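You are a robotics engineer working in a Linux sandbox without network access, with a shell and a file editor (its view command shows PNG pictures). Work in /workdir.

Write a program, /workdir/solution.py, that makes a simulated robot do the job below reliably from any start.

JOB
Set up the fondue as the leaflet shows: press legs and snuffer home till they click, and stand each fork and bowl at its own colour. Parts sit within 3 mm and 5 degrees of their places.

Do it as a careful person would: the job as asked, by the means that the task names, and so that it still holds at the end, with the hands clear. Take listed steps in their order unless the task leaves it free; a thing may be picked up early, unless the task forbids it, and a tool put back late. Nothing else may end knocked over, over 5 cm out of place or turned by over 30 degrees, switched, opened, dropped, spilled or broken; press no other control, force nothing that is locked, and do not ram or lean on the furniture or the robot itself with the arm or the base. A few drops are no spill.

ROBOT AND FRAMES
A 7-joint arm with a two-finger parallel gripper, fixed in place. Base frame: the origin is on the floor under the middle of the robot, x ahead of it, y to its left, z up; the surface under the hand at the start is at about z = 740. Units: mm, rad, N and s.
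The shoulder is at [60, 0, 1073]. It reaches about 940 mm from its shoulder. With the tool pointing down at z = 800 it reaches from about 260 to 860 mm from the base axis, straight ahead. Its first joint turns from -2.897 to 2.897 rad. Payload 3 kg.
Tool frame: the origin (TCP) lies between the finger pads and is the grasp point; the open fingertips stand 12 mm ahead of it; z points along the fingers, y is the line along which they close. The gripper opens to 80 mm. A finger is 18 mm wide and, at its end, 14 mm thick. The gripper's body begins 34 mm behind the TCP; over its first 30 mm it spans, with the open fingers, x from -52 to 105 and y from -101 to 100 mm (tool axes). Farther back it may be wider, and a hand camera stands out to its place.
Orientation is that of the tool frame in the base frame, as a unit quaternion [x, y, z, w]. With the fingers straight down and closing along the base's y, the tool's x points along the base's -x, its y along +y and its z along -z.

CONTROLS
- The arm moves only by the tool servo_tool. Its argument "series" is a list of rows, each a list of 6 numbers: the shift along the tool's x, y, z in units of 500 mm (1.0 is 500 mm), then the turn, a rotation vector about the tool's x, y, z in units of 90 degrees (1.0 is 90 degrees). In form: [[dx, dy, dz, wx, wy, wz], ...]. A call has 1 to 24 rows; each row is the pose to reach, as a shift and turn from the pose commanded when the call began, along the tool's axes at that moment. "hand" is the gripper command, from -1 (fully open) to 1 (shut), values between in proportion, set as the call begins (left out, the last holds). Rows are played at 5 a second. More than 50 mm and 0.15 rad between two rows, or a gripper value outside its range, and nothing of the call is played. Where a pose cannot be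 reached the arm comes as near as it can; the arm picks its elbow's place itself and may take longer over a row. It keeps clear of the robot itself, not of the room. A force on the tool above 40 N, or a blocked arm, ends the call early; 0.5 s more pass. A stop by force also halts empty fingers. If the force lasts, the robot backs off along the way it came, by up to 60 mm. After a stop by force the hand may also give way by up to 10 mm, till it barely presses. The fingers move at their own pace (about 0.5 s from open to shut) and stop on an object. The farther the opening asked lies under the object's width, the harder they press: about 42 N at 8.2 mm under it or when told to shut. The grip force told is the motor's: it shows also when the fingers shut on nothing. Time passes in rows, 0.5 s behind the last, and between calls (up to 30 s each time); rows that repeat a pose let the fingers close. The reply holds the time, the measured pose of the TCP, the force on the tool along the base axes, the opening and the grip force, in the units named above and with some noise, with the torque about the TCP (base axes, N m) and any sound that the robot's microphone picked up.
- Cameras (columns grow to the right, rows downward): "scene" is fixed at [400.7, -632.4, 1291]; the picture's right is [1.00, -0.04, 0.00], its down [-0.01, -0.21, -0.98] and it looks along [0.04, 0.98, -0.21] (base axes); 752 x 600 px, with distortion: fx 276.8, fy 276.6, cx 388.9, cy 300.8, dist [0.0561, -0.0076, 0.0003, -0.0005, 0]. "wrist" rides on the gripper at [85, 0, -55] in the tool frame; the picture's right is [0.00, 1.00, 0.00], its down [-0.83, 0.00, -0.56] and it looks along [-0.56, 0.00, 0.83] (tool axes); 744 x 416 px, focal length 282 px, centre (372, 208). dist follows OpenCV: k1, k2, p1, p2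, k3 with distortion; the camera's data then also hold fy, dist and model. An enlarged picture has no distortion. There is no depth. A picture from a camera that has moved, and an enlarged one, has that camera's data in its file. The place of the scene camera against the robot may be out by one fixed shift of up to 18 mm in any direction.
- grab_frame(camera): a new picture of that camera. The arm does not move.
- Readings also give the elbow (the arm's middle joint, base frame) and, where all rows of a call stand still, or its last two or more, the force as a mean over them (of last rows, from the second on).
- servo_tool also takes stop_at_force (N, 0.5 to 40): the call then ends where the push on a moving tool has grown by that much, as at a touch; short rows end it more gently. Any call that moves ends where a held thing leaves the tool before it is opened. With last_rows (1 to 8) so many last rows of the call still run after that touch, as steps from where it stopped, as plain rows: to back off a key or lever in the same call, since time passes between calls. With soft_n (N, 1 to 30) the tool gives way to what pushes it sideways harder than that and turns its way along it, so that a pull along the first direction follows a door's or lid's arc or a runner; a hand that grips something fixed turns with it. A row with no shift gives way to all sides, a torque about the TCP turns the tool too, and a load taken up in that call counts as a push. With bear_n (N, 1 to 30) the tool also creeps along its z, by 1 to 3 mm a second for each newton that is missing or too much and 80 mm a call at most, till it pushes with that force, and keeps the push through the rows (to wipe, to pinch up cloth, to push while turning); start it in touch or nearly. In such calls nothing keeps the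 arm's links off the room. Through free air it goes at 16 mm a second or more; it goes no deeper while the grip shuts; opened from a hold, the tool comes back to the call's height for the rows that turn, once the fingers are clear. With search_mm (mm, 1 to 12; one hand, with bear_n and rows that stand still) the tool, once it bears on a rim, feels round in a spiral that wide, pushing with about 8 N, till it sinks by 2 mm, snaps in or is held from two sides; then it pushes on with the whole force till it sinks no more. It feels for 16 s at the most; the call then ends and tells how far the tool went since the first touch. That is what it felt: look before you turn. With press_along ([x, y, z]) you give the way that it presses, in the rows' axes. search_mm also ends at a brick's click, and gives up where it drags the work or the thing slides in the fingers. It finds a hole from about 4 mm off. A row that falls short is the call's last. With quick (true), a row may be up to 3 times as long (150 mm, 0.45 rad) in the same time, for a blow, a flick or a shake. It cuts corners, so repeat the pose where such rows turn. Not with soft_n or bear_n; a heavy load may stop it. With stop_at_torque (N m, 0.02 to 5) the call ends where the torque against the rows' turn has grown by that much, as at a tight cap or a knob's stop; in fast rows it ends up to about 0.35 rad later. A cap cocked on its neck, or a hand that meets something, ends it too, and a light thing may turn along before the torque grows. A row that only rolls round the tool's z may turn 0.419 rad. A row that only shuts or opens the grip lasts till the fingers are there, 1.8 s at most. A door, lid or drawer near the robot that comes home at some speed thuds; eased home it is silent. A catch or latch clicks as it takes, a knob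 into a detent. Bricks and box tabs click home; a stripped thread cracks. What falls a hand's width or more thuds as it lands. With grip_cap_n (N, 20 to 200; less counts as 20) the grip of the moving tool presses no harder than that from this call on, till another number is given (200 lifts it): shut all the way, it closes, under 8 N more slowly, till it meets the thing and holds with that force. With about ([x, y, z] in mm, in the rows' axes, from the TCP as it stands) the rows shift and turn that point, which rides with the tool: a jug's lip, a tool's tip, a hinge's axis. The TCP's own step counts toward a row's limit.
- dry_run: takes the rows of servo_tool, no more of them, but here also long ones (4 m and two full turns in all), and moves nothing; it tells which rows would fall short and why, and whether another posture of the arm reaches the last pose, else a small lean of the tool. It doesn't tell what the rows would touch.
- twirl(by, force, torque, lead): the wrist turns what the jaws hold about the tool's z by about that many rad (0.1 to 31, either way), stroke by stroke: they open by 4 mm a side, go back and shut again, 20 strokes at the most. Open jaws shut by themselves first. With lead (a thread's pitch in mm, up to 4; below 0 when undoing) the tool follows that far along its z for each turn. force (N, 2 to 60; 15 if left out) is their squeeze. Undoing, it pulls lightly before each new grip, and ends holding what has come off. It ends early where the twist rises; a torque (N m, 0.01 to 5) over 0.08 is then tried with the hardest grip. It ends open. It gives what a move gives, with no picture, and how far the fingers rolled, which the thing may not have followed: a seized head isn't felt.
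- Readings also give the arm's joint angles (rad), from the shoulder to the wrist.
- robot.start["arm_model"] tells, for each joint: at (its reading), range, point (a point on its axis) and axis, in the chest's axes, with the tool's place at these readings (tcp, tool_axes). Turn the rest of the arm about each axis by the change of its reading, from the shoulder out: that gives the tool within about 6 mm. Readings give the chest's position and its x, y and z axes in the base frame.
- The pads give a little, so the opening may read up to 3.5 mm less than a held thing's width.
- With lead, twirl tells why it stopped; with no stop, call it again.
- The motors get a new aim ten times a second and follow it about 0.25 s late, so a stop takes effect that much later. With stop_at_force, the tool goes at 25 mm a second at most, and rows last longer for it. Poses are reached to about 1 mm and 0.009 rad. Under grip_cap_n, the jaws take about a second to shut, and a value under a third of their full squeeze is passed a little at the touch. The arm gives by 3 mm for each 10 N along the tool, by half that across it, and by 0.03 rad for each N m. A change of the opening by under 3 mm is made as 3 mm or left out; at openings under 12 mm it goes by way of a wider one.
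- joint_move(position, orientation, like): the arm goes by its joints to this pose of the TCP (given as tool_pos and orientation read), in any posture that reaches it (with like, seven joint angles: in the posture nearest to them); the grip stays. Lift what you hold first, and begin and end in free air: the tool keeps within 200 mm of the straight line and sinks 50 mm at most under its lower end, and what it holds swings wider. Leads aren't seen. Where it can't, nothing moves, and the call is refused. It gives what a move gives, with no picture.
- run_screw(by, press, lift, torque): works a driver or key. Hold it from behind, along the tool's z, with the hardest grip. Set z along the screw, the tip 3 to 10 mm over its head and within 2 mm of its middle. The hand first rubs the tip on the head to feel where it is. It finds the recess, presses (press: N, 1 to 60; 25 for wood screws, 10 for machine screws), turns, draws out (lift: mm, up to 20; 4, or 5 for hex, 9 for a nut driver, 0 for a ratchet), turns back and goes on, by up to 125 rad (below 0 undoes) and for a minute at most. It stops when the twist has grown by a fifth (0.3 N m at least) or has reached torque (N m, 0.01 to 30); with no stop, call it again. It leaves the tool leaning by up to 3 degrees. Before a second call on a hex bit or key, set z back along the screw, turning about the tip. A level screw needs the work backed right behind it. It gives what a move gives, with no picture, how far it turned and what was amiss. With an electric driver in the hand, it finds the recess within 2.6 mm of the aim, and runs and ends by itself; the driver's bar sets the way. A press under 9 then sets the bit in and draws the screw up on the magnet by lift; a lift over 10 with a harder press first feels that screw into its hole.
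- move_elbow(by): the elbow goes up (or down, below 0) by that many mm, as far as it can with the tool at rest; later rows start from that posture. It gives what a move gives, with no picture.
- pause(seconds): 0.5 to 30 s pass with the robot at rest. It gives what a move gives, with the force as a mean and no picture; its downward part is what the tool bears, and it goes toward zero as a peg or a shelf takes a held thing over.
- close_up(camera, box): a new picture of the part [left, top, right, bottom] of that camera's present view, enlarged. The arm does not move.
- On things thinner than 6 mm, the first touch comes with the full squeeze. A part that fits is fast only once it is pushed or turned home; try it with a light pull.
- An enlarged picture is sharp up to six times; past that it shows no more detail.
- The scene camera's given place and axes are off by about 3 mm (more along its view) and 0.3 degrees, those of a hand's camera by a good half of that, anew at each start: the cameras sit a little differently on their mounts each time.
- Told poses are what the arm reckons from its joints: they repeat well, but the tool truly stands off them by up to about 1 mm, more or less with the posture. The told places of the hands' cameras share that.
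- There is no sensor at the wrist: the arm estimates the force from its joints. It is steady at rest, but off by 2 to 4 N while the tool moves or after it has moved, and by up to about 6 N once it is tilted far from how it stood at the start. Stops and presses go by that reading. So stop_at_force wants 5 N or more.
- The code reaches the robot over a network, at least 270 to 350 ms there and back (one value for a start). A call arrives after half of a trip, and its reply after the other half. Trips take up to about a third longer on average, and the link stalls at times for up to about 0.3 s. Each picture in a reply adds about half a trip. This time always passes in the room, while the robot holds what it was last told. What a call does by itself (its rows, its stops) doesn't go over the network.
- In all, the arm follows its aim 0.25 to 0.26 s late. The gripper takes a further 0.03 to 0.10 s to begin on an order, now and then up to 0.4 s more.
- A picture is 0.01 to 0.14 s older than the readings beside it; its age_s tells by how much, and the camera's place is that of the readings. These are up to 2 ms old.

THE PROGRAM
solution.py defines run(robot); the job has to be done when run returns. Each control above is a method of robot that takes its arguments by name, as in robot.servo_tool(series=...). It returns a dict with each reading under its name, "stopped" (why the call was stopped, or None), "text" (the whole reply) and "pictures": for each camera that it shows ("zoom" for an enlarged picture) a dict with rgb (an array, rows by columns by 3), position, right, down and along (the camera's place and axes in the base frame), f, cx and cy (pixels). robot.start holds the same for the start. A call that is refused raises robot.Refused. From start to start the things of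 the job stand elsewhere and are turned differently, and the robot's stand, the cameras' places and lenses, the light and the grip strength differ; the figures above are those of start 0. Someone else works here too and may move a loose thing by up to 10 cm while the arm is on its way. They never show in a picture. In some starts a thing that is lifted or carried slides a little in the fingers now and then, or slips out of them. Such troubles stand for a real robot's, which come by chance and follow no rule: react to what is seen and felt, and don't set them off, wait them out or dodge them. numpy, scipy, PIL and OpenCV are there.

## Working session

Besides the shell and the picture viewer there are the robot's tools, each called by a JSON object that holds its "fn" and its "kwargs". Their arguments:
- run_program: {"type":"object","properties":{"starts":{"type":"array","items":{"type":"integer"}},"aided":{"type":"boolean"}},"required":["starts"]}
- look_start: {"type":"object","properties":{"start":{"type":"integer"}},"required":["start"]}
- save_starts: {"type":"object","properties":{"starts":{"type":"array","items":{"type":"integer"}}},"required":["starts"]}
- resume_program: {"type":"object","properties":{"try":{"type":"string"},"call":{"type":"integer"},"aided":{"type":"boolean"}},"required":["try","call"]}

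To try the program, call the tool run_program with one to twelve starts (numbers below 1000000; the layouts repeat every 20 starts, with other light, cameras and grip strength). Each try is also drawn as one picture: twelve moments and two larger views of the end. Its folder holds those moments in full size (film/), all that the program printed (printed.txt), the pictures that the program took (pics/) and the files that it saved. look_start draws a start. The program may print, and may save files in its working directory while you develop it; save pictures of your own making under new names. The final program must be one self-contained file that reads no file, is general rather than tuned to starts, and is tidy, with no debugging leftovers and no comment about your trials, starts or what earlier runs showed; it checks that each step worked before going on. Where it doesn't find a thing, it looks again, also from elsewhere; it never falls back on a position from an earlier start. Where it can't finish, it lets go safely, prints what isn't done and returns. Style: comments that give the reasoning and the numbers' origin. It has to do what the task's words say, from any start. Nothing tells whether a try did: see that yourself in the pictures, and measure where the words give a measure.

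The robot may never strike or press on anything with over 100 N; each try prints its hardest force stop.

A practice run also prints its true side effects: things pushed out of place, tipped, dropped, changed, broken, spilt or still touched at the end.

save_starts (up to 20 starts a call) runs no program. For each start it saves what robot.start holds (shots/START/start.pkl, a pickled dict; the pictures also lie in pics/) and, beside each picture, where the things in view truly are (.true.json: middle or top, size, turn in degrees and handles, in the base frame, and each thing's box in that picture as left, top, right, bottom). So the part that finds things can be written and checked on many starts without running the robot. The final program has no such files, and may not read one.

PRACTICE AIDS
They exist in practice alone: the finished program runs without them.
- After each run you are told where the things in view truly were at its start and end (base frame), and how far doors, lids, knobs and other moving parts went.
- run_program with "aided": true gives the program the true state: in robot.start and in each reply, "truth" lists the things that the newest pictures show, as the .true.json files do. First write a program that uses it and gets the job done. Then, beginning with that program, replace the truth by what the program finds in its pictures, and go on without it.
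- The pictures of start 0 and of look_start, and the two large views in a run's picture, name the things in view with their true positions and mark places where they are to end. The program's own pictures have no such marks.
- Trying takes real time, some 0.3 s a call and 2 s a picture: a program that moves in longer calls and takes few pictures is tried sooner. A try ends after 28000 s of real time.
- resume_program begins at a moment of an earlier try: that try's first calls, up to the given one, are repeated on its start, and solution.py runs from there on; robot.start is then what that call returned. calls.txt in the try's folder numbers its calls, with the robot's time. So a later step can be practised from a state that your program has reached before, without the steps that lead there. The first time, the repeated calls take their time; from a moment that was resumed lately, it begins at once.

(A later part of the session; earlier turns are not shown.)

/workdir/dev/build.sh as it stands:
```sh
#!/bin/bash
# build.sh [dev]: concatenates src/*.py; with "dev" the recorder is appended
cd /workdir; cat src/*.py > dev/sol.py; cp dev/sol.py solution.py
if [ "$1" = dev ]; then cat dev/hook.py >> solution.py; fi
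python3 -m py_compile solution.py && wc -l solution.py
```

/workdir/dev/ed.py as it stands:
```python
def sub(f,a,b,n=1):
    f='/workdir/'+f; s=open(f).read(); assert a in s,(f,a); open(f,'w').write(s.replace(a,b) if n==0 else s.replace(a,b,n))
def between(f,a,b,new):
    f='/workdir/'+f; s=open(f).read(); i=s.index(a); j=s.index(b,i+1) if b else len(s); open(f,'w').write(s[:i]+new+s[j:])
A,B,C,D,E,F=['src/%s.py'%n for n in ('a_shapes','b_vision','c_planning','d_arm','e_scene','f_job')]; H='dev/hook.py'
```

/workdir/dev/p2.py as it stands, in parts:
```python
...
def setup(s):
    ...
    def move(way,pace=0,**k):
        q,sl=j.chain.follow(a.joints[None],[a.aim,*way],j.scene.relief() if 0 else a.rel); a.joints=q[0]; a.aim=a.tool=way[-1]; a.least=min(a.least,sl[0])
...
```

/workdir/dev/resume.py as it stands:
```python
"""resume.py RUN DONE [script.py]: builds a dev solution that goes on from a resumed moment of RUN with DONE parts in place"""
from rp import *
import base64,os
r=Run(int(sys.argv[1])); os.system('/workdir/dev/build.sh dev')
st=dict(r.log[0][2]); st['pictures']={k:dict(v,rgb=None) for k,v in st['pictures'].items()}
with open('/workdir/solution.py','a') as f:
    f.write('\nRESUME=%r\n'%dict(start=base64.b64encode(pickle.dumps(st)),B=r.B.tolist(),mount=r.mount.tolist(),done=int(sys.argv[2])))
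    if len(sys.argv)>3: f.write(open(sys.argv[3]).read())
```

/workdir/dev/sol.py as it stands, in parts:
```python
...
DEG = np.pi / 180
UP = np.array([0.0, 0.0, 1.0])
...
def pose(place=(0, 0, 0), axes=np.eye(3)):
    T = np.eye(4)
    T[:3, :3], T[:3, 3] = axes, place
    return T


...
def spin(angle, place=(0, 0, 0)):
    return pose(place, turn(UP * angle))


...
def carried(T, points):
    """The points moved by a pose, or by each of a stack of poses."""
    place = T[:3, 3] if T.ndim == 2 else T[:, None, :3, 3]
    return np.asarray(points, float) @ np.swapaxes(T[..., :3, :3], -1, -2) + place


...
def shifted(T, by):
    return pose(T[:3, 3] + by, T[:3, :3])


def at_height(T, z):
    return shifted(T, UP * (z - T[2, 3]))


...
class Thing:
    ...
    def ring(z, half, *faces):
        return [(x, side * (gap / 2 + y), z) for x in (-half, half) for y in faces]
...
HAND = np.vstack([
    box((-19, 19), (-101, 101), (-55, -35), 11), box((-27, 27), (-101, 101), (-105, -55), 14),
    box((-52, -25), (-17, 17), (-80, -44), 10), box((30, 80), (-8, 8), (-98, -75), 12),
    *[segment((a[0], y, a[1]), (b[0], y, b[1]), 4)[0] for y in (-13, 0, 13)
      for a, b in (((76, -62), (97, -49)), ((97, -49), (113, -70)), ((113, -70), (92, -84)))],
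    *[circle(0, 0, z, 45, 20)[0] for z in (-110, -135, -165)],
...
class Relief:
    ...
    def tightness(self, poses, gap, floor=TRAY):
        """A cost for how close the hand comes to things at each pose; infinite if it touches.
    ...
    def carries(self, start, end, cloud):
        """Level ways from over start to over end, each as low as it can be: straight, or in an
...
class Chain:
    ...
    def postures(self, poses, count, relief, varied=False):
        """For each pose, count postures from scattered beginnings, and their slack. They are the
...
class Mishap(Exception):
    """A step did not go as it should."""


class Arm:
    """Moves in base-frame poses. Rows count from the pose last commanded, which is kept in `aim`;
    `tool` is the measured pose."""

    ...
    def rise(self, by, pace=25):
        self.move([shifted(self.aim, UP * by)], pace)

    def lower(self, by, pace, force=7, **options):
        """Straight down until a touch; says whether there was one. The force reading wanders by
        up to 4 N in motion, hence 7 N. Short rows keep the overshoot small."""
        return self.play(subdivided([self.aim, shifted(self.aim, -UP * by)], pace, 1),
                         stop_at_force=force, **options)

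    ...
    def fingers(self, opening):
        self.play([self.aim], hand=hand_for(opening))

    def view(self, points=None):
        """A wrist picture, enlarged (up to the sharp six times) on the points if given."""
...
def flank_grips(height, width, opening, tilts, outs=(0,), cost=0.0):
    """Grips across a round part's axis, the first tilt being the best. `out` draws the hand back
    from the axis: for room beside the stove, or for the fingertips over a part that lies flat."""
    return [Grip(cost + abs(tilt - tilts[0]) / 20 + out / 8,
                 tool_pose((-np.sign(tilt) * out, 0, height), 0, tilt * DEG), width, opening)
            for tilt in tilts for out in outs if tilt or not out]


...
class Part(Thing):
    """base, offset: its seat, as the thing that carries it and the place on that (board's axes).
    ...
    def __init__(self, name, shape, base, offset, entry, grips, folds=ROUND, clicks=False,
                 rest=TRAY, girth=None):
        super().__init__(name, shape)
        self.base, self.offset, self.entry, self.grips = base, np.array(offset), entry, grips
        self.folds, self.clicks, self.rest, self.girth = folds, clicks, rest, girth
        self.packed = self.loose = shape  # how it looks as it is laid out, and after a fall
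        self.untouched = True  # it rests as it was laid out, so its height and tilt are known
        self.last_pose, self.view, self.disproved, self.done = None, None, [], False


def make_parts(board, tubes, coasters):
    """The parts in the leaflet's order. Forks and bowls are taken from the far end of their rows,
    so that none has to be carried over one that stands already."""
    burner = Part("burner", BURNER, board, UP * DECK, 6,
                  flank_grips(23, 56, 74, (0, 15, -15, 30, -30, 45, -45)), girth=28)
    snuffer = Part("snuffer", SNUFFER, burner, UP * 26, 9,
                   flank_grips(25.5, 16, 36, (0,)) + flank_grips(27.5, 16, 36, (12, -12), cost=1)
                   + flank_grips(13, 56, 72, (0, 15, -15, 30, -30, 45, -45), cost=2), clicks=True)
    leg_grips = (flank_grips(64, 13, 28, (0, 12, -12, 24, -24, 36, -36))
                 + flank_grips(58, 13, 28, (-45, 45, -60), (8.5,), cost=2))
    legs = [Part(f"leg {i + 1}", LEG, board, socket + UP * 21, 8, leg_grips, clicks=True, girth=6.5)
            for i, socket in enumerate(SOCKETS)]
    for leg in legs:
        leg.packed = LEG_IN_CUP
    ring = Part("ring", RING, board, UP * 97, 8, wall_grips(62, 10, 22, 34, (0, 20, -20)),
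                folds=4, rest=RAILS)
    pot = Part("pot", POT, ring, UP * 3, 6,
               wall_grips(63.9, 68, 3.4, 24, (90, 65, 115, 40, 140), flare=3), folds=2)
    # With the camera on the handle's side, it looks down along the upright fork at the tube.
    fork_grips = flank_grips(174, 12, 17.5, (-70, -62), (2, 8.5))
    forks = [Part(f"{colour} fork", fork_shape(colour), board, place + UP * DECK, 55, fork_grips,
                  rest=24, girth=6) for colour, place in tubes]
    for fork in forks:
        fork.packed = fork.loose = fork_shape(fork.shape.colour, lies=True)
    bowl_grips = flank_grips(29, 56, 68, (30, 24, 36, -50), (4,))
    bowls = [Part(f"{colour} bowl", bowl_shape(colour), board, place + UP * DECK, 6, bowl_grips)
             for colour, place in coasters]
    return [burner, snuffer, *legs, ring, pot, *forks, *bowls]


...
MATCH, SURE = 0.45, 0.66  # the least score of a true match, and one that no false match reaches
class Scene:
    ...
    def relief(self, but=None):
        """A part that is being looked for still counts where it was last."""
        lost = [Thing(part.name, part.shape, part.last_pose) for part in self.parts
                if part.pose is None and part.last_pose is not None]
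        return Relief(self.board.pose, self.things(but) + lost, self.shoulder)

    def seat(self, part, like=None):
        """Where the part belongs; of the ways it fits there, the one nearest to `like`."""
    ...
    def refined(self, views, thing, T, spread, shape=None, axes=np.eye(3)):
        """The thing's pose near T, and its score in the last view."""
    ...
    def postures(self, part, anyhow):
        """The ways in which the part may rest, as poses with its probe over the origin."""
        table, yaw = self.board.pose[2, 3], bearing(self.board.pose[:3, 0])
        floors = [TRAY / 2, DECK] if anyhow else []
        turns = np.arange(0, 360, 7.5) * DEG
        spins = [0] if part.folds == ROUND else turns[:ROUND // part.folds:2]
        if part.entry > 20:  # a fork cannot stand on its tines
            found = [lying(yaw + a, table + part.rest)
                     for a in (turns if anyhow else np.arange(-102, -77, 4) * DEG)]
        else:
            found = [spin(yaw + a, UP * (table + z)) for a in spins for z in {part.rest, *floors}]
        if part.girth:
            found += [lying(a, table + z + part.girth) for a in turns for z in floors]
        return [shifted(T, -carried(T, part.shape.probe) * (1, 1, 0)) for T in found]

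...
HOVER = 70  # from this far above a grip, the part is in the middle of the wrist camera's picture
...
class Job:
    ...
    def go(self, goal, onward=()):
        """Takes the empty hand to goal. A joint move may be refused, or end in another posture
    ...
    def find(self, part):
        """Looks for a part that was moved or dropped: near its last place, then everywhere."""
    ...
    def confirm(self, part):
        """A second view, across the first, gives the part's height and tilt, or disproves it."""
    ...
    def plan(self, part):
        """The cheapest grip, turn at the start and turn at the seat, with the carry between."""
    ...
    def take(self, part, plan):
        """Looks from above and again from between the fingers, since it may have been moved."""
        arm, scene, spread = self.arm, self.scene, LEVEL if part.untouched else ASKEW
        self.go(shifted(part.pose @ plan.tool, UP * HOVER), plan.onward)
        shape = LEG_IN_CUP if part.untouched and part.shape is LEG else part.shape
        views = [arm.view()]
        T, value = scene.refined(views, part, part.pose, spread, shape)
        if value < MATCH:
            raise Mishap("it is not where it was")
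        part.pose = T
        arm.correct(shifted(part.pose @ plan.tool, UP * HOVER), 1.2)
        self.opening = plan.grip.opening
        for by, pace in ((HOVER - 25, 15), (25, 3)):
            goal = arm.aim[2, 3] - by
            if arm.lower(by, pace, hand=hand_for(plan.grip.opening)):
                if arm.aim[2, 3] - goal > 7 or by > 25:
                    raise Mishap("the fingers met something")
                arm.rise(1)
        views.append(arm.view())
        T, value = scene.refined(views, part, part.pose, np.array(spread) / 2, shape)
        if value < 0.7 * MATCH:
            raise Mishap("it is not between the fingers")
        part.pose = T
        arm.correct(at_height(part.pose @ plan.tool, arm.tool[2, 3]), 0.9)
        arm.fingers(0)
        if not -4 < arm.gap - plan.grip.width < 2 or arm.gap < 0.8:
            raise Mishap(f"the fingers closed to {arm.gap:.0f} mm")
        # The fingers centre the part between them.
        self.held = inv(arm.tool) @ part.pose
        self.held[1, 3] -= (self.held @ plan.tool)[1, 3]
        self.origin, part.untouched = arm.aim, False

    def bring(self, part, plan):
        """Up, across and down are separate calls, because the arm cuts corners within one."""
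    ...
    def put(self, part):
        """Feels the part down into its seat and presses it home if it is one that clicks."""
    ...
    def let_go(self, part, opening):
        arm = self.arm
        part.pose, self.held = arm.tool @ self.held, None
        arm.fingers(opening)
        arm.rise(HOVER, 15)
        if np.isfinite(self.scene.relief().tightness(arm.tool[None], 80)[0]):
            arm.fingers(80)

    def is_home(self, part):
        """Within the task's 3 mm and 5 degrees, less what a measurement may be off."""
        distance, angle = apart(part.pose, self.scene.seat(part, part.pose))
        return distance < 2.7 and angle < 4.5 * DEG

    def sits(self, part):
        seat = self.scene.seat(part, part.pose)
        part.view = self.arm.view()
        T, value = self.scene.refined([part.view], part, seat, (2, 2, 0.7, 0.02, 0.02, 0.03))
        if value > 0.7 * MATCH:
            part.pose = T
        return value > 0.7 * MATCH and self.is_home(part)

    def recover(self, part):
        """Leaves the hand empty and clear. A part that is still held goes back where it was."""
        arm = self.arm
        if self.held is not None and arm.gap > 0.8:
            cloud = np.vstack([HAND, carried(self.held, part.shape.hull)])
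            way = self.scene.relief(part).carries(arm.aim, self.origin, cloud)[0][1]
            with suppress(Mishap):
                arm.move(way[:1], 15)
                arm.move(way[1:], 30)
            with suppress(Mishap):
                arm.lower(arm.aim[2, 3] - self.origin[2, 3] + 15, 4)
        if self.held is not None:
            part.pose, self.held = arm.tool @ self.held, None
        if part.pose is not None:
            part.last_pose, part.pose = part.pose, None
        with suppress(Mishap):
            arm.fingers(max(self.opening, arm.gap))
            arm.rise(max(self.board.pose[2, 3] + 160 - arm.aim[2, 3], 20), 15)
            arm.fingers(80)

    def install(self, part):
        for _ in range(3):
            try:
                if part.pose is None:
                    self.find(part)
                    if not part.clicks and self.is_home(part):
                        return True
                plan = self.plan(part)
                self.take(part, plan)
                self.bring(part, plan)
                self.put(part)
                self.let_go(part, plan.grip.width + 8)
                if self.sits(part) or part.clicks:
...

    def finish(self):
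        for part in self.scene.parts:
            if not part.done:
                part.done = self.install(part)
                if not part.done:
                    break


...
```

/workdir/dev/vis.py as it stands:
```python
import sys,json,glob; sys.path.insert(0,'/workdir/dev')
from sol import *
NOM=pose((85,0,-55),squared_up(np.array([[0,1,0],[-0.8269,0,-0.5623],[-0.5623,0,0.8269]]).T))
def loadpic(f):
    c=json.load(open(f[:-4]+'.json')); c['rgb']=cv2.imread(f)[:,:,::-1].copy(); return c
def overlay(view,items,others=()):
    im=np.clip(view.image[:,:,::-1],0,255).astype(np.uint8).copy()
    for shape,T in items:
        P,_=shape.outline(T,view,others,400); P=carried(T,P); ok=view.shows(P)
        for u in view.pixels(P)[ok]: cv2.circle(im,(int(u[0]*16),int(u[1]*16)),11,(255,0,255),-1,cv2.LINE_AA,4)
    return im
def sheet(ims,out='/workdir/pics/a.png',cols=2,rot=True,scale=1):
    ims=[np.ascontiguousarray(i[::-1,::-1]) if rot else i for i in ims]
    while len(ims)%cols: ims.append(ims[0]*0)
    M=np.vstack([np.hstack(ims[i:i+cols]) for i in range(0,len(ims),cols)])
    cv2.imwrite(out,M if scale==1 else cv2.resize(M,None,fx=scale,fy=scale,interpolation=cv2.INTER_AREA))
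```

```bash
cd /workdir/dev; PYTHONPATH=. python3 /tmp/e1.py && ./build.sh; export OMP_NUM_THREADS=1; (FROM=14 python3 p2.py $(seq 0 19) > /tmp/p_a.txt 2>&1 &  FROM=14 REV=1 python3 p2.py $(seq 0 19) > /tmp/p_b.txt 2>&1; wait); cut -c1-130 /tmp/p_b.txt | sed 's/  */ /g; s/ bowl//; s/grip //; s/tight //' 
```

```text
1497 solution.py
== layout 0 [382. 315.]
red 2.3s cost 4.3 0.5 pick 142/ 30 place 68/ 30 z 818 n 2 slack 0.26 jumps 1 [0.] [0.6]
yellow 1.2s cost 6.4 0.5 pick 68/ 30 place 128/ 30 z 837 n 17 slack 0.09 jumps 0 [0.] [2.]
green 1.3s cost 6.9 0.5 pick 68/ 30 place 150/ 30 z 1011 n 2 slack 0.26 jumps 1 [0.] [0.6]
== layout 1 [361. 431.]
red 2.3s cost 2.8 0.5 pick 52/ 30 place 52/ 30 z 811 n 2 slack 0.38 jumps 1 [0.] [0.6]
yellow 2.6s cost 7.5 0.5 pick 38/ 30 place 105/ 30 z 956 n 2 slack 0.24 jumps 1 [0.] [2.]
green 1.7s cost 5.6 0.5 pick 38/ 30 place 150/ 30 z 956 n 2 slack 0.24 jumps 1 [0.] [0.6]
== layout 2 [426. 429.]
red 2.3s cost 2.9 0.5 pick 45/ 30 place 45/ 30 z 811 n 2 slack 0.47 jumps 1 [0.] [0.6]
yellow 1.2s cost 4.8 0.5 pick 98/ 30 place 105/ 30 z 837 n 17 slack 0.40 jumps 1 [0.] [2.]
green 1.4s cost 6.0 0.5 pick 68/ 30 place 150/ 30 z 1011 n 2 slack 0.40 jumps 1 [0.] [0.6]
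== layout 3 [467. 325.]
red 2.3s cost 3.5 0.5 pick 45/ 30 place 45/ 30 z 811 n 2 slack 0.26 jumps 1 [0.] [0.6]
yellow 3.2s cost 7.4 0.5 pick 75/ 30 place 105/ 30 z 837 n 17 slack 0.09 jumps 1 [0.] [2.]
green 1.5s cost 6.0 0.5 pick 75/ 30 place 150/ 30 z 1011 n 2 slack 0.41 jumps 1 [0.] [0.6]
== layout 4 [431. 502.]
red 2.6s cost 2.9 0.5 pick 45/ 30 place 45/ 30 z 811 n 2 slack 0.46 jumps 1 [0.] [0.6]
yellow 1.2s cost 4.7 0.5 pick 105/ 30 place 105/ 30 z 837 n 17 slack 0.37 jumps 1 [0.] [2.]
green 1.5s cost 5.2 0.5 pick 82/ 30 place 150/ 30 z 956 n 2 slack 0.03 jumps 1 [0.] [0.6]
== layout 5 [361. 502.]
red 2.4s cost 2.8 0.5 pick 45/ 30 place 45/ 30 z 811 n 2 slack 0.47 jumps 1 [0.] [0.6]
yellow 1.2s cost 4.8 0.5 pick 105/ 30 place 105/ 30 z 837 n 17 slack 0.35 jumps 1 [0.] [2.]
green 1.5s cost 5.9 0.5 pick 82/ 30 place 150/ 30 z 1011 n 2 slack 0.38 jumps 1 [0.] [0.6]
== layout 6 [467. 467.]
red 2.5s cost 2.9 0.5 pick 45/ 30 place 45/ 30 z 811 n 2 slack 0.48 jumps 1 [0.] [0.6]
yellow 1.1s cost 4.5 0.5 pick 105/ 30 place 105/ 30 z 811 n 17 slack 0.36 jumps 1 [0.] [2.]
green 1.7s cost 5.6 0.5 pick 75/ 30 place 150/ 30 z 987 n 2 slack 0.17 jumps 1 [0.] [0.6]
== layout 7 [361. 502.]
red 2.4s cost 2.8 0.5 pick 45/ 30 place 45/ 30 z 811 n 2 slack 0.46 jumps 1 [0.] [0.6]
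yellow 1.2s cost 4.7 0.5 pick 105/ 30 place 105/ 30 z 837 n 17 slack 0.39 jumps 1 [0.] [2.]
green 1.2s cost 5.3 0.5 pick 75/ 30 place 150/ 30 z 956 n 2 slack 0.35 jumps 1 [0.] [0.6]
== layout 8 [502. 361.]
red 2.5s cost 2.9 0.5 pick 45/ 30 place 45/ 30 z 811 n 2 slack 0.40 jumps 1 [0.] [0.6]
yellow 1.8s cost 6.2 0.5 pick 75/ 30 place 105/ 30 z 956 n 2 slack 0.24 jumps 0 [0.] [2.]
green 1.2s cost 6.0 0.5 pick 68/ 30 place 150/ 30 z 1011 n 2 slack 0.42 jumps 1 [0.] [0.6]
== layout 9 [510. 50.]
red 2.6s cost 3.7 0.5 pick 150/ 30 place 75/ 30 z 811 n 17 slack 0.31 jumps 1 [0.] [0.6]
yellow 1.3s cost 6.3 0.5 pick 75/ 30 place 128/ 30 z 837 n 17 slack 0.11 jumps 0 [0.] [2.]
green 2.4s cost 6.7 0.5 pick 82/ 30 place 150/ 30 z 956 n 2 slack 0.21 jumps 1 [0.] [0.6]
== layout 10 [387. 532.]
red 2.3s cost 2.9 0.5 pick 82/ 30 place 75/ 30 z 811 n 2 slack 0.39 jumps 1 [0.] [0.6]
yellow 1.9s cost 6.0 0.5 pick 112/ 30 place 112/ 30 z 887 n 17 slack 0.34 jumps 1 [0.6] [2.]
green 1.8s cost 6.0 0.5 pick 75/ 30 place 150/ 30 z 837 n 17 slack 0.15 jumps 1 [0.] [0.6]
== layout 11 [502. 361.]
red 2.3s cost 2.8 0.5 pick 45/ 30 place 45/ 30 z 811 n 2 slack 0.38 jumps 1 [0.] [0.6]
yellow 1.5s cost 5.3 0.5 pick 112/ 30 place 112/ 30 z 837 n 17 slack 0.38 jumps 1 [0.6] [2.]
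green 1.2s cost 5.4 0.5 pick 75/ 30 place 150/ 30 z 956 n 2 slack 0.07 jumps 1 [0.] [0.6]
== layout 12 [431. 431.]
red 2.3s cost 2.8 0.5 pick 45/ 30 place 45/ 30 z 811 n 2 slack 0.49 jumps 1 [0.] [0.6]
yellow 2.2s cost 7.2 0.5 pick 75/ 30 place 105/ 30 z 837 n 17 slack 0.12 jumps 1 [0.] [2.]
green 1.2s cost 6.0 0.5 pick 68/ 30 place 150/ 30 z 1011 n 2 slack 0.42 jumps 1 [0.] [0.6]
== layout 13 [453. 50.]
red 2.2s cost 5.3 0.5 pick 158/ 30 place 75/ 30 z 811 n 17 slack 0.16 jumps 1 [0.] [0.6]
yellow no takes it to its seat
green no takes it to its seat
== layout 14 [501. 50.]
red 2.2s cost 3.7 0.5 pick 150/ 30 place 75/ 30 z 811 n 17 slack 0.31 jumps 1 [0.] [0.6]
yellow 1.3s cost 6.8 0.5 pick 75/ 30 place 128/ 30 z 837 n 17 slack 0.07 jumps 0 [0.] [2.]
green 1.2s cost 7.6 0.5 pick 75/ 30 place 150/ 30 z 1011 n 2 slack 0.20 jumps 1 [0.] [0.6]
== layout 15 [425. 355.]
red 2.3s cost 3.3 0.5 pick 0/ 30 place 30/ 30 z 811 n 2 slack 0.32 jumps 1 [0.] [0.6]
yellow 0.9s cost 5.2 0.5 pick 105/ 30 place 105/ 30 z 837 n 17 slack 0.30 jumps 1 [0.] [2.]
green 1.4s cost 5.9 0.5 pick 90/ 30 place 150/ 30 z 1011 n 2 slack 0.41 jumps 1 [0.] [0.6]
== layout 16 [431. 502.]
red 2.4s cost 2.9 0.5 pick 45/ 30 place 45/ 30 z 811 n 2 slack 0.46 jumps 1 [0.] [0.6]
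yellow 1.1s cost 4.7 0.5 pick 105/ 30 place 105/ 30 z 837 n 17 slack 0.38 jumps 1 [0.] [2.]
green 1.4s cost 5.6 0.5 pick 75/ 30 place 150/ 30 z 987 n 2 slack 0.03 jumps 1 [0.] [0.6]
== layout 17 [434. 359.]
red 2.3s cost 3.1 0.5 pick 45/ 30 place 45/ 30 z 811 n 2 slack 0.29 jumps 1 [0.] [0.6]
yellow 3.2s cost 7.8 0.5 pick 75/ 30 place 105/ 30 z 837 n 17 slack 0.06 jumps 1 [0.] [2.]
green 1.2s cost 6.1 0.5 pick 68/ 30 place 150/ 30 z 1011 n 2 slack 0.40 jumps 1 [0.] [0.6]
== layout 18 [396. 396.]
red 2.3s cost 2.8 0.5 pick 45/ 30 place 45/ 30 z 811 n 2 slack 0.34 jumps 1 [0.] [0.6]
yellow 4.2s cost 13.5 0.8 pick 142/ 24 place 105/ 24 z 837 n 17 slack 0.33 jumps 1 [5.] [5.]
green 1.2s cost 6.1 0.5 pick 68/ 30 place 150/ 30 z 1011 n 2 slack 0.02 jumps 1 [0.] [0.6]
== layout 19 [566. 99.]
red 2.2s cost 2.9 0.5 pick 38/ 30 place 38/ 30 z 811 n 2 slack 0.41 jumps 1 [0.] [0.6]
yellow 2.3s cost 7.6 0.5 pick 75/ 30 place 105/ 30 z 956 n 2 slack 0.21 jumps 1 [0.] [2.]
green 1.3s cost 6.1 0.5 pick 68/ 30 place 150/ 30 z 1011 n 2 slack 0.35 jumps 1 [0.] [0.6]
```

```bash
cd /workdir/dev; cat > p5.py <<'EOF'
from p2 import *
np.set_printoptions(precision=2,suppress=True,linewidth=200)
j=setup(int(sys.argv[1])); P=j.scene.parts; iB=inv(j.board.pose); print(j.chain.shoulder,j.chain.low,j.chain.high)
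for p in P[:14]: p.pose=j.scene.seat(p)
for p in P[14:]:
    rel=j.scene.relief(p); print(p.name)
    for tilt in (20,24,30,40,-50):
        g=flank_grips(29,56,68,(tilt,),(4,))[0]
        T=np.array([j.scene.seat(p)@spin(a*DEG)@g.tool for a in np.arange(0,181,15)])
        t=rel.tightness(T,64)
        out=[]
        for z in (0,60,120,220):
            Tz=T.copy(); Tz[:,2,3]+=z
            q,s=j.chain.postures(Tz,48,rel,True); out.append(s.reshape(-1,48).max(1))
        print(' tilt',tilt,' '.join('%d:%s(%s)'%(a,t[i],','.join('%.1f'%o[i] for o in out)) for i,a in enumerate(np.arange(0,181,15)) if np.isfinite(t[i])))
EOF
OMP_NUM_THREADS=1 python3 p5.py 13
```

```text
[  59.9    0.  1072.8] [-2.86 -1.73 -2.86  0.1  -2.86 -0.58 -3.65] [2.86 1.73 2.86 3.04 2.86 3.12 2.08]
green bowl
 tilt 20 
 tilt 24 120:5.0(0.3,0.3,0.3,0.0) 135:5.0(0.3,0.2,-1.0,0.1)
 tilt 30 90:5.0(0.2,0.2,0.2,0.1) 105:0.6(0.2,0.2,0.2,-1.0) 120:0.6(0.2,0.3,0.3,0.0) 135:0.6(0.4,0.3,0.0,0.0) 150:0.6(0.4,0.2,0.1,0.1) 165:5.0(0.2,0.2,0.1,0.2)
 tilt 40 90:5.0(-1.0,0.0,-1.0,0.2) 105:0.6(0.1,0.1,0.1,0.2) 120:0.0(0.2,0.2,0.2,0.1) 135:0.0(0.3,0.3,0.1,-1.0) 150:0.6(0.3,0.2,0.1,0.1) 165:2.0(0.2,0.2,0.1,0.2)
 tilt -50 
yellow bowl
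 tilt 20 
 tilt 24 75:5.0(0.2,0.2,0.2,-1.0) 90:5.0(0.2,0.2,0.2,0.0) 105:5.0(0.2,0.2,0.2,0.0)
 tilt 30 60:2.0(0.3,0.2,0.3,-1.0) 75:0.6(0.2,0.2,0.2,0.0) 90:0.0(0.1,0.1,0.1,0.1) 105:0.6(0.1,0.1,-1.0,0.0) 120:2.0(0.2,0.1,0.1,0.0)
 tilt 40 60:0.6(0.2,0.1,0.2,0.0) 75:0.0(0.1,0.1,0.1,0.1) 90:0.0(-1.0,-1.0,-1.0,-1.0) 105:0.0(-1.0,-1.0,-1.0,-1.0) 120:0.6(0.1,0.1,0.1,0.1)
 tilt -50 
red bowl
 tilt 20 
 tilt 24 45:5.0(0.3,0.2,0.1,0.2) 60:5.0(0.4,0.3,0.1,0.1)
 tilt 30 15:5.0(0.3,0.3,0.3,0.3) 30:0.6(0.3,0.2,0.2,0.2) 45:0.6(0.3,0.2,0.1,0.2) 60:0.6(0.4,0.3,0.1,0.1) 75:0.6(0.3,0.3,0.3,0.0) 90:5.0(0.3,0.2,0.3,0.1)
 tilt 40 15:2.0(0.4,0.3,0.3,0.3) 30:0.6(0.3,0.2,0.2,0.2) 45:0.0(0.3,0.2,0.1,0.1) 60:0.0(0.3,0.3,0.2,0.1) 75:0.6(0.2,0.2,0.2,0.1) 90:5.0(0.2,0.2,0.2,0.2)
 tilt -50 
```

```bash
cd /workdir/dev; cat > p6.py <<'EOF'
from p2 import *
for s in map(int,sys.argv[1:]):
    line='%2d'%s
    for order in ('gyr','ygr','yrg'):
        j=setup(s); a=j.arm; P=j.scene.parts
        for p in P[:14]: p.pose=j.scene.seat(p)
        line+='  | '
        for c in order:
            p=[p for p in P[14:] if p.name[0]==c][0]
            try: pl=j.plan(p)
            except Mishap as m: line+=' %s  ---        '%c; p.pose=j.scene.seat(p); continue
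            a.rel=j.scene.relief(p); a.least=9
            pick=p.pose@pl.tool; j.go(shifted(pick,UP*HOVER),pl.onward)
            end=pl.way[-1]; p.pose=at_height(end@inv(pl.tool),j.scene.seat(p)[2,3]); place=p.pose@pl.tool
            a.move([pick,*pl.way,place,shifted(place,UP*HOVER)])
            line+=' %s %4.1f %4.0f %.2f'%(c,pl.cost,end[2,3],a.least)
    print(line,flush=True)
EOF
export OMP_NUM_THREADS=1; (python3 p6.py $(seq 0 9) > /tmp/p_a.txt 2>&1 &  python3 p6.py $(seq 10 19) > /tmp/p_b.txt 2>&1; wait); cat /tmp/p_a.txt /tmp/p_b.txt
```

```text
 0  |  g  7.2 1011 0.23 y  4.4  821 0.09 r  4.7  811 0.11  |  y  ---         g  6.9 1011 0.26 r  4.9  811 0.20  |  y  ---         r  4.7  811 0.20 g  6.5 1011 0.19
 1  |  g  5.5  956 0.34 y  2.2  821 0.34 r  1.7  811 0.37  |  y  5.0  821 0.16 g  5.5  956 0.14 r  3.1  811 0.35  |  y  5.0  821 0.16 r  2.9  811 0.14 g  5.4  956 0.34
 2  |  g  6.0 1011 0.35 y  4.7  821 0.13 r  1.7  811 0.34  |  y  4.6  821 0.32 g  6.1 1011 0.40 r  3.0  811 0.43  |  y  4.6  821 0.32 r  2.0  811 0.33 g  5.4 1011 0.29
 3  |  g  5.9 1011 0.35 y  2.2  821 0.31 r  2.2  811 0.31  |  y  6.0  880 0.29 g  6.1 1011 0.41 r  3.1  811 0.31  |  y  6.0  880 0.29 r  3.1  811 0.31 g  5.5 1011 0.29
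 4  |  g  4.8  956 0.29 y  3.6  821 0.31 r  1.7  811 0.41  |  y  4.7  821 0.35 g  5.2  956 0.04 r  3.0  811 0.41  |  y  4.7  821 0.35 r  3.1  811 0.04 g  5.3  956 0.38
 5  |  g  6.0 1011 0.39 y  3.5  821 0.33 r  1.7  811 0.37  |  y  5.6  821 0.28 g  5.9 1011 0.05 r  3.1  811 0.35  |  y  5.6  821 0.28 r  3.1  811 0.05 g  5.0 1011 0.34
 6  |  g  5.5  956 0.20 y  4.4  821 0.08 r  1.7  811 0.45  |  y  4.7  821 0.42 g  4.7  956 0.31 r  3.0  811 0.53  |  y  4.7  821 0.42 r  1.8  811 0.40 g  4.7  956 0.30
 7  |  g  5.9  956 0.29 y  3.5  821 0.33 r  1.7  811 0.36  |  y  6.2  821 0.21 g  5.4  956 0.05 r  3.1  811 0.34  |  y  6.2  821 0.21 r  3.2  811 0.05 g  5.3  956 0.35
 8  |  g  5.1 1011 0.39 y  8.0  956 0.08 r  2.8  811 0.46  |  y  6.1  821 0.19 g  5.7 1011 0.26 r  3.0  811 0.47  |  y  6.1  821 0.19 r  2.3  811 0.29 g  5.0 1011 0.39
 9  |  g  7.0  956 0.18 y  4.2  821 0.12 r  3.7  811 0.04  |  y 11.4  821 0.21 g  6.8  956 0.21 r  3.9  811 0.21  |  y 11.4  821 0.21 r  3.9  811 0.26 g  6.6  956 0.21
10  |  g  5.4 1011 0.34 y  3.3  821 0.39 r  1.6  811 0.36  |  y  4.7  821 0.15 g  5.8 1011 0.35 r  3.2  811 0.45  |  y  4.7  821 0.15 r  1.9  811 0.33 g  4.8 1011 0.36
11  |  g  5.4  956 0.38 y  5.8  821 0.19 r  3.0  811 0.07  |  y  5.3  821 0.29 g  5.3  956 0.41 r  3.1  811 0.44  |  y  5.3  821 0.29 r  3.0  811 0.46 g  5.4  956 0.35
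12  |  g  6.0 1011 0.37 y  4.9  821 0.10 r  1.8  811 0.33  |  y  4.6  821 0.33 g  6.0 1011 0.34 r  3.1  811 0.25  |  y  4.6  821 0.33 r  1.9  811 0.34 g  5.3 1011 0.31
13  |  g  ---         y  8.1  821 0.18 r  5.7  811 0.10  |  y  ---         g  ---         r  5.6  811 0.14  |  y  ---         r  5.6  811 0.14 g  ---        
14  |  g  7.8 1011 0.20 y  4.4  821 0.09 r  4.2  811 0.23  |  y  ---         g  7.7 1011 0.20 r  4.4  811 0.20  |  y  ---         r  4.2  811 0.23 g  7.2 1011 0.13
15  |  g  6.0 1011 0.36 y  9.1  821 0.17 r  2.9  811 0.19  |  y  6.0  956 0.19 g  5.9 1011 0.19 r  3.0  811 0.35  |  y  6.0  956 0.19 r  2.9  811 0.19 g  5.9 1011 0.31
16  |  g  4.5  956 0.32 y  3.6  821 0.31 r  1.7  811 0.42  |  y  4.7  821 0.37 g  5.6  837 0.04 r  3.0  811 0.41  |  y  4.7  821 0.37 r  3.1  811 0.04 g  5.7  987 0.41
17  |  g  6.0 1011 0.35 y  9.0  821 0.19 r  2.9  811 0.39  |  y  5.7  956 0.22 g  6.0 1011 0.22 r  3.0  811 0.39  |  y  5.7  956 0.22 r  2.9  811 0.22 g  5.0 1011 0.34
18  |  g  6.0 1011 0.35 y  6.5  821 0.06 r  2.9  811 0.38  |  y  5.6  956 0.22 g  6.0 1011 0.22 r  3.0  811 0.38  |  y  5.6  956 0.22 r  2.9  811 0.22 g  4.8 1011 0.37
19  |  g  6.4 1011 0.32 y  2.9  821 0.30 r  1.8  811 0.36  |  y  5.5  821 0.23 g  6.1 1011 0.21 r  2.6  811 0.27  |  y  5.5  821 0.23 r  2.4  811 0.27 g  5.9 1011 0.29
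```

```bash
cd /workdir/dev; cat > /tmp/e2.py <<'EOF'
from ed import *
sub(D,'''    """A step did not go as it should."""
''','''    """A step did not go as it should."""


class Lost(Mishap):
    """A mishap that leaves the part's place in doubt."""
''')
sub(F,'raise Mishap("it is not where it was")','raise Lost("it is not where it was")')
sub(F,'raise Mishap("the fingers met something")','raise Lost("the fingers met something")')
sub(F,'raise Mishap("it is not between the fingers")','raise Lost("it is not between the fingers")')
sub(F,'raise Mishap(f"the fingers closed to','raise Lost(f"the fingers closed to')
between(F,'    def sits(','    def finish(','''    def sits(self, part):
        """Checks the part at its seat; where one view leaves doubt, a second one decides."""
        seat = self.scene.seat(part, part.pose)
        part.view = self.arm.view()
        T, value = self.scene.refined([part.view], part, seat, (2, 2, 0.7, 0.02, 0.02, 0.03))
        part.pose = T if value > 0.7 * MATCH else seat
        if value > 0.7 * MATCH and self.is_home(part):
            return True
        if not self.confirm(part):
            raise Lost("it is not at its seat")
        return self.is_home(part)

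    def recover(self, part, lost):
        """Leaves the hand empty and clear. A part that is still held goes back where it was."""
        arm = self.arm
        if self.held is not None and arm.gap > 0.8:
            cloud = np.vstack([HAND, carried(self.held, part.shape.hull)])
            way = self.scene.relief(part).carries(arm.aim, self.origin, cloud)[0][1]
            with suppress(Mishap):
                arm.move(way[:1], 15)
                arm.move(way[1:], 30)
            with suppress(Mishap):
                arm.lower(arm.aim[2, 3] - self.origin[2, 3] + 15, 4)
        if self.held is not None:
            part.pose, self.held, lost = arm.tool @ self.held, None, lost or arm.gap < 0.8
        if lost and part.pose is not None:
            part.last_pose, part.pose = part.pose, None
        with suppress(Mishap):
            arm.fingers(max(self.opening, arm.gap))
            arm.rise(max(self.board.pose[2, 3] + 160 - arm.aim[2, 3], 20), 15)
            arm.fingers(80)

    def install(self, part):
        for _ in range(4):
            try:
                if part.pose is None:
                    self.find(part)
                    if not part.clicks and self.is_home(part):
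                        return True
                plan = self.plan(part)
                self.take(part, plan)
                self.bring(part, plan)
                self.put(part)
                self.let_go(part, plan.grip.width + 8)
                if self.sits(part):
                    return True
                raise Mishap("it does not sit right")
            except (Mishap, self.arm.robot.Refused) as mishap:
                print(f"{part.name}: {mishap}")
                self.recover(part, isinstance(mishap, Lost))
        return False

''')
sub(E,'''    fork_grips = flank_grips(174, 12, 17.5, (-70, -62), (2, 8.5))''','''    # In the rack the handles are 19 mm apart, so an opening of 17.5 centres a finger between them.
    fork_grips = (flank_grips(174, 12, 17.5, (-70, -62), (2, 8.5))
                  + flank_grips(174, 12, 15, (-70,), (2,), cost=2))''')
sub(E,'''            found = [spin(yaw + a, UP * (table + z)) for a in spins for z in {part.rest, *floors}]
''','''            found = [spin(yaw + a, UP * (table + z)) for a in spins for z in {part.rest, *floors}]
        if anyhow:
            found += [spin(yaw + a, UP * self.seat(part)[2, 3]) for a in spins]
''')
sub(F,'''    def finish(self):
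        for part in self.scene.parts:
            if not part.done:
                part.done = self.install(part)
                if not part.done:
                    break
''','''    def finish(self):
        """A part that can't be set up is left out, and with it whatever would rest on it."""
        for part in self.scene.parts:
            if not part.done and all(other.done for other in part.needs):
                part.done = self.install(part)
''')
sub(E,"self.last_pose, self.view, self.disproved, self.done = None, None, [], False","self.last_pose, self.view, self.disproved, self.done = None, None, [], False\n        self.needs = [base] if isinstance(base, Part) else []")
sub(E,"    pot = Part(","    ring.needs = legs\n    pot = Part(")
EOF
PYTHONPATH=. python3 /tmp/e2.py && python3 resume.py 12 7
```

```text
1603 solution.py
```

{"fn": "resume_program", "kwargs": {"try": "012_start3", "call": 214}}

```text
start 3: the program ran to its end; ended at 2790 s after 857 calls; force stops 3, the hardest at 67 N; side effects: none; picture: runs/016_start3/film.png
truly, at the start (base frame, mm): fondue board middle [467.0, 325.0, 777.0], turned -45.0 degrees; fondue burner middle [651.0, -49.0, 761.0], turned -45.0 degrees; pot ring middle [575.0, 76.0, 756.0], turned -45.0 degrees; fondue pot middle [699.0, 190.0, 781.0], turned -45.0 degrees; fondue fork middle [144.0, 606.0, 764.0], turned -43.0 degrees; fondue fork middle [166.0, 585.0, 764.0], turned -43.0 degrees; fondue fork middle [189.0, 563.0, 764.0], turned -43.0 degrees; fondue fork middle [211.0, 542.0, 764.0], turned -43.0 degrees; fondue fork middle [234.0, 521.0, 764.0], turned -43.0 degrees; fondue fork middle [256.0, 499.0, 764.0], turned -43.0 degrees; sauce bowl middle [232.0, 385.0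, 762.0], turned -43.0 degrees; sauce bowl middle [301.0, 458.0, 762.0], turned -43.0 degrees; sauce bowl middle [370.0, 530.0, 762.0], turned -43.0 degrees; burner snuffer middle [714.0, 14.0, 757.0], turned -45.0 degrees; stove leg middle [759.0, 90.0, 786.0], turned -45.0 degrees; stove leg middle [790.0, 59.0, 786.0], turned -45.0 degrees
truly, at the end (base frame, mm): fondue board middle [468.0, 324.0, 777.0], turned -45.0 degrees; fondue burner middle [468.0, 324.0, 777.0], turned -39.0 degrees; pot ring middle [469.0, 324.0, 842.0], turned -45.0 degrees; fondue pot middle [469.0, 324.0, 878.0], turned -45.0 degrees; fondue fork middle [440.0, 442.0, 865.0], turned 51.0 degrees; fondue fork middle [500.0, 467.0, 766.0], turned 16.0 degrees; fondue fork middle [542.0, 419.0, 865.0], turned 50.0 degrees; fondue fork middle [572.0, 383.0, 864.0], turned 43.0 degrees; fondue fork middle [651.0, 414.0, 746.0], turned 53.0 degrees; fondue fork middle [583.0, 296.0, 865.0], turned -136.0 degrees; sauce bowl middle [232.0, 385.0, 762.0], turned -43.0 degrees; sauce bowl middle [392.0, 249.0, 778.0], turned -138.0 degrees; sauce bowl middle [458.0, 217.0, 778.0], turned 49.0 degrees; burner snuffer middle [468.0, 324.0, 800.0], turned -46.0 degrees; stove leg middle [530.0, 324.0, 803.0], turned -47.0 degrees; stove leg middle [406.0, 324.0, 803.0], turned -45.0 degrees
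n 0.3 yaw -97)
[836 2974s]    see board v836 (0.0 0.0 -0.2 lean 0.0 yaw 0) score 0.71 moved [ 0.   0.  -0.2]
[836 2974s]   aligned off [-0.2  0.5 16.4] lean 0.3
[837 2978s]     servo_tool STOP stopped in row 10: the force on the tool changed by as much as was asked; t [] z 788.7 gap 55.1
[837 2978s]   put off [0.6 0.1 0.3]
[841 2983s]    see yellow bowl v841 (0.0 -106.9 19.6 lean 0.2 yaw -98) score 0.86 moved [-0.6 -0.7 -0.4]
[841 2983s]   SITS yellow bowl True off [-0.7 -0.7 -0.4]
[841 2985s] PLAN red bowl (-209.6 -124.3 4.4 lean 0.0 yaw -2) 2.1s cost 3.05 grip 0.50 pick (-213.1 -126.2 33.4 lean 150.0 yaw -152) end (-71.6 -83.2 71.0 lean 150.0 yaw -150) n 2
[842 2987s]    REFUSED joint_move it found no way there; nothing moved {'position': [228.74, 386.58, 1120.0], 'like': [0.19, -0.83, 1.0, 2.43, 0.18, 1.12, 1.27]} from [ 2.009  0.374 -1.084  2.557  2.482  0.042 -1.838]
[842 2987s] MISHAP in go the arm finds no posture for it
red bowl: the arm finds no posture for it
[845 2992s] PLAN red bowl (-209.6 -124.3 4.4 lean 0.0 yaw -2) 2.5s cost 3.06 grip 0.50 pick (-213.1 -126.2 33.4 lean 150.0 yaw -152) end (-71.6 -83.2 71.0 lean 150.0 yaw -150) n 2
[846 2993s]    REFUSED joint_move it found no way there; nothing moved {'position': [228.74, 386.58, 1120.0], 'like': [0.19, -0.83, 1.0, 2.43, 0.18, 1.12, 1.27]} from [ 2.183  0.213 -1.278  2.548  2.44  -0.106 -1.89 ]
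[846 2994s] MISHAP in go the arm finds no posture for it
red bowl: the arm finds no posture for it
[849 2999s] PLAN red bowl (-209.6 -124.3 4.4 lean 0.0 yaw -2) 3.3s cost 3.07 grip 0.50 pick (-213.1 -126.2 33.4 lean 150.0 yaw -152) end (-71.6 -83.2 71.0 lean 150.0 yaw -150) n 2
[850 3001s]    REFUSED joint_move it found no way there; nothing moved {'position': [228.74, 386.58, 1120.0], 'like': [0.19, -0.83, 1.0, 2.43, 0.18, 1.12, 1.27]} from [ 2.375  0.148 -1.475  2.536  2.442 -0.18  -1.93 ]
[850 3002s] MISHAP in go the arm finds no posture for it
red bowl: the arm finds no posture for it
[853 3007s] PLAN red bowl (-209.6 -124.3 4.4 lean 0.0 yaw -2) 3.4s cost 3.10 grip 0.50 pick (-213.1 -126.2 33.4 lean 150.0 yaw -152) end (-71.6 -83.2 71.0 lean 150.0 yaw -150) n 2
[854 3009s]    REFUSED joint_move it found no way there; nothing moved {'position': [228.74, 386.58, 1120.0], 'like': [0.19, -0.83, 1.0, 2.43, 0.18, 1.12, 1.27]} from [ 2.714  0.105 -1.833  2.505  2.51  -0.248 -2.046]
[854 3010s] MISHAP in go the arm finds no posture for it
red bowl: the arm finds no posture for it
[857 3012s] END cpu 1012
```

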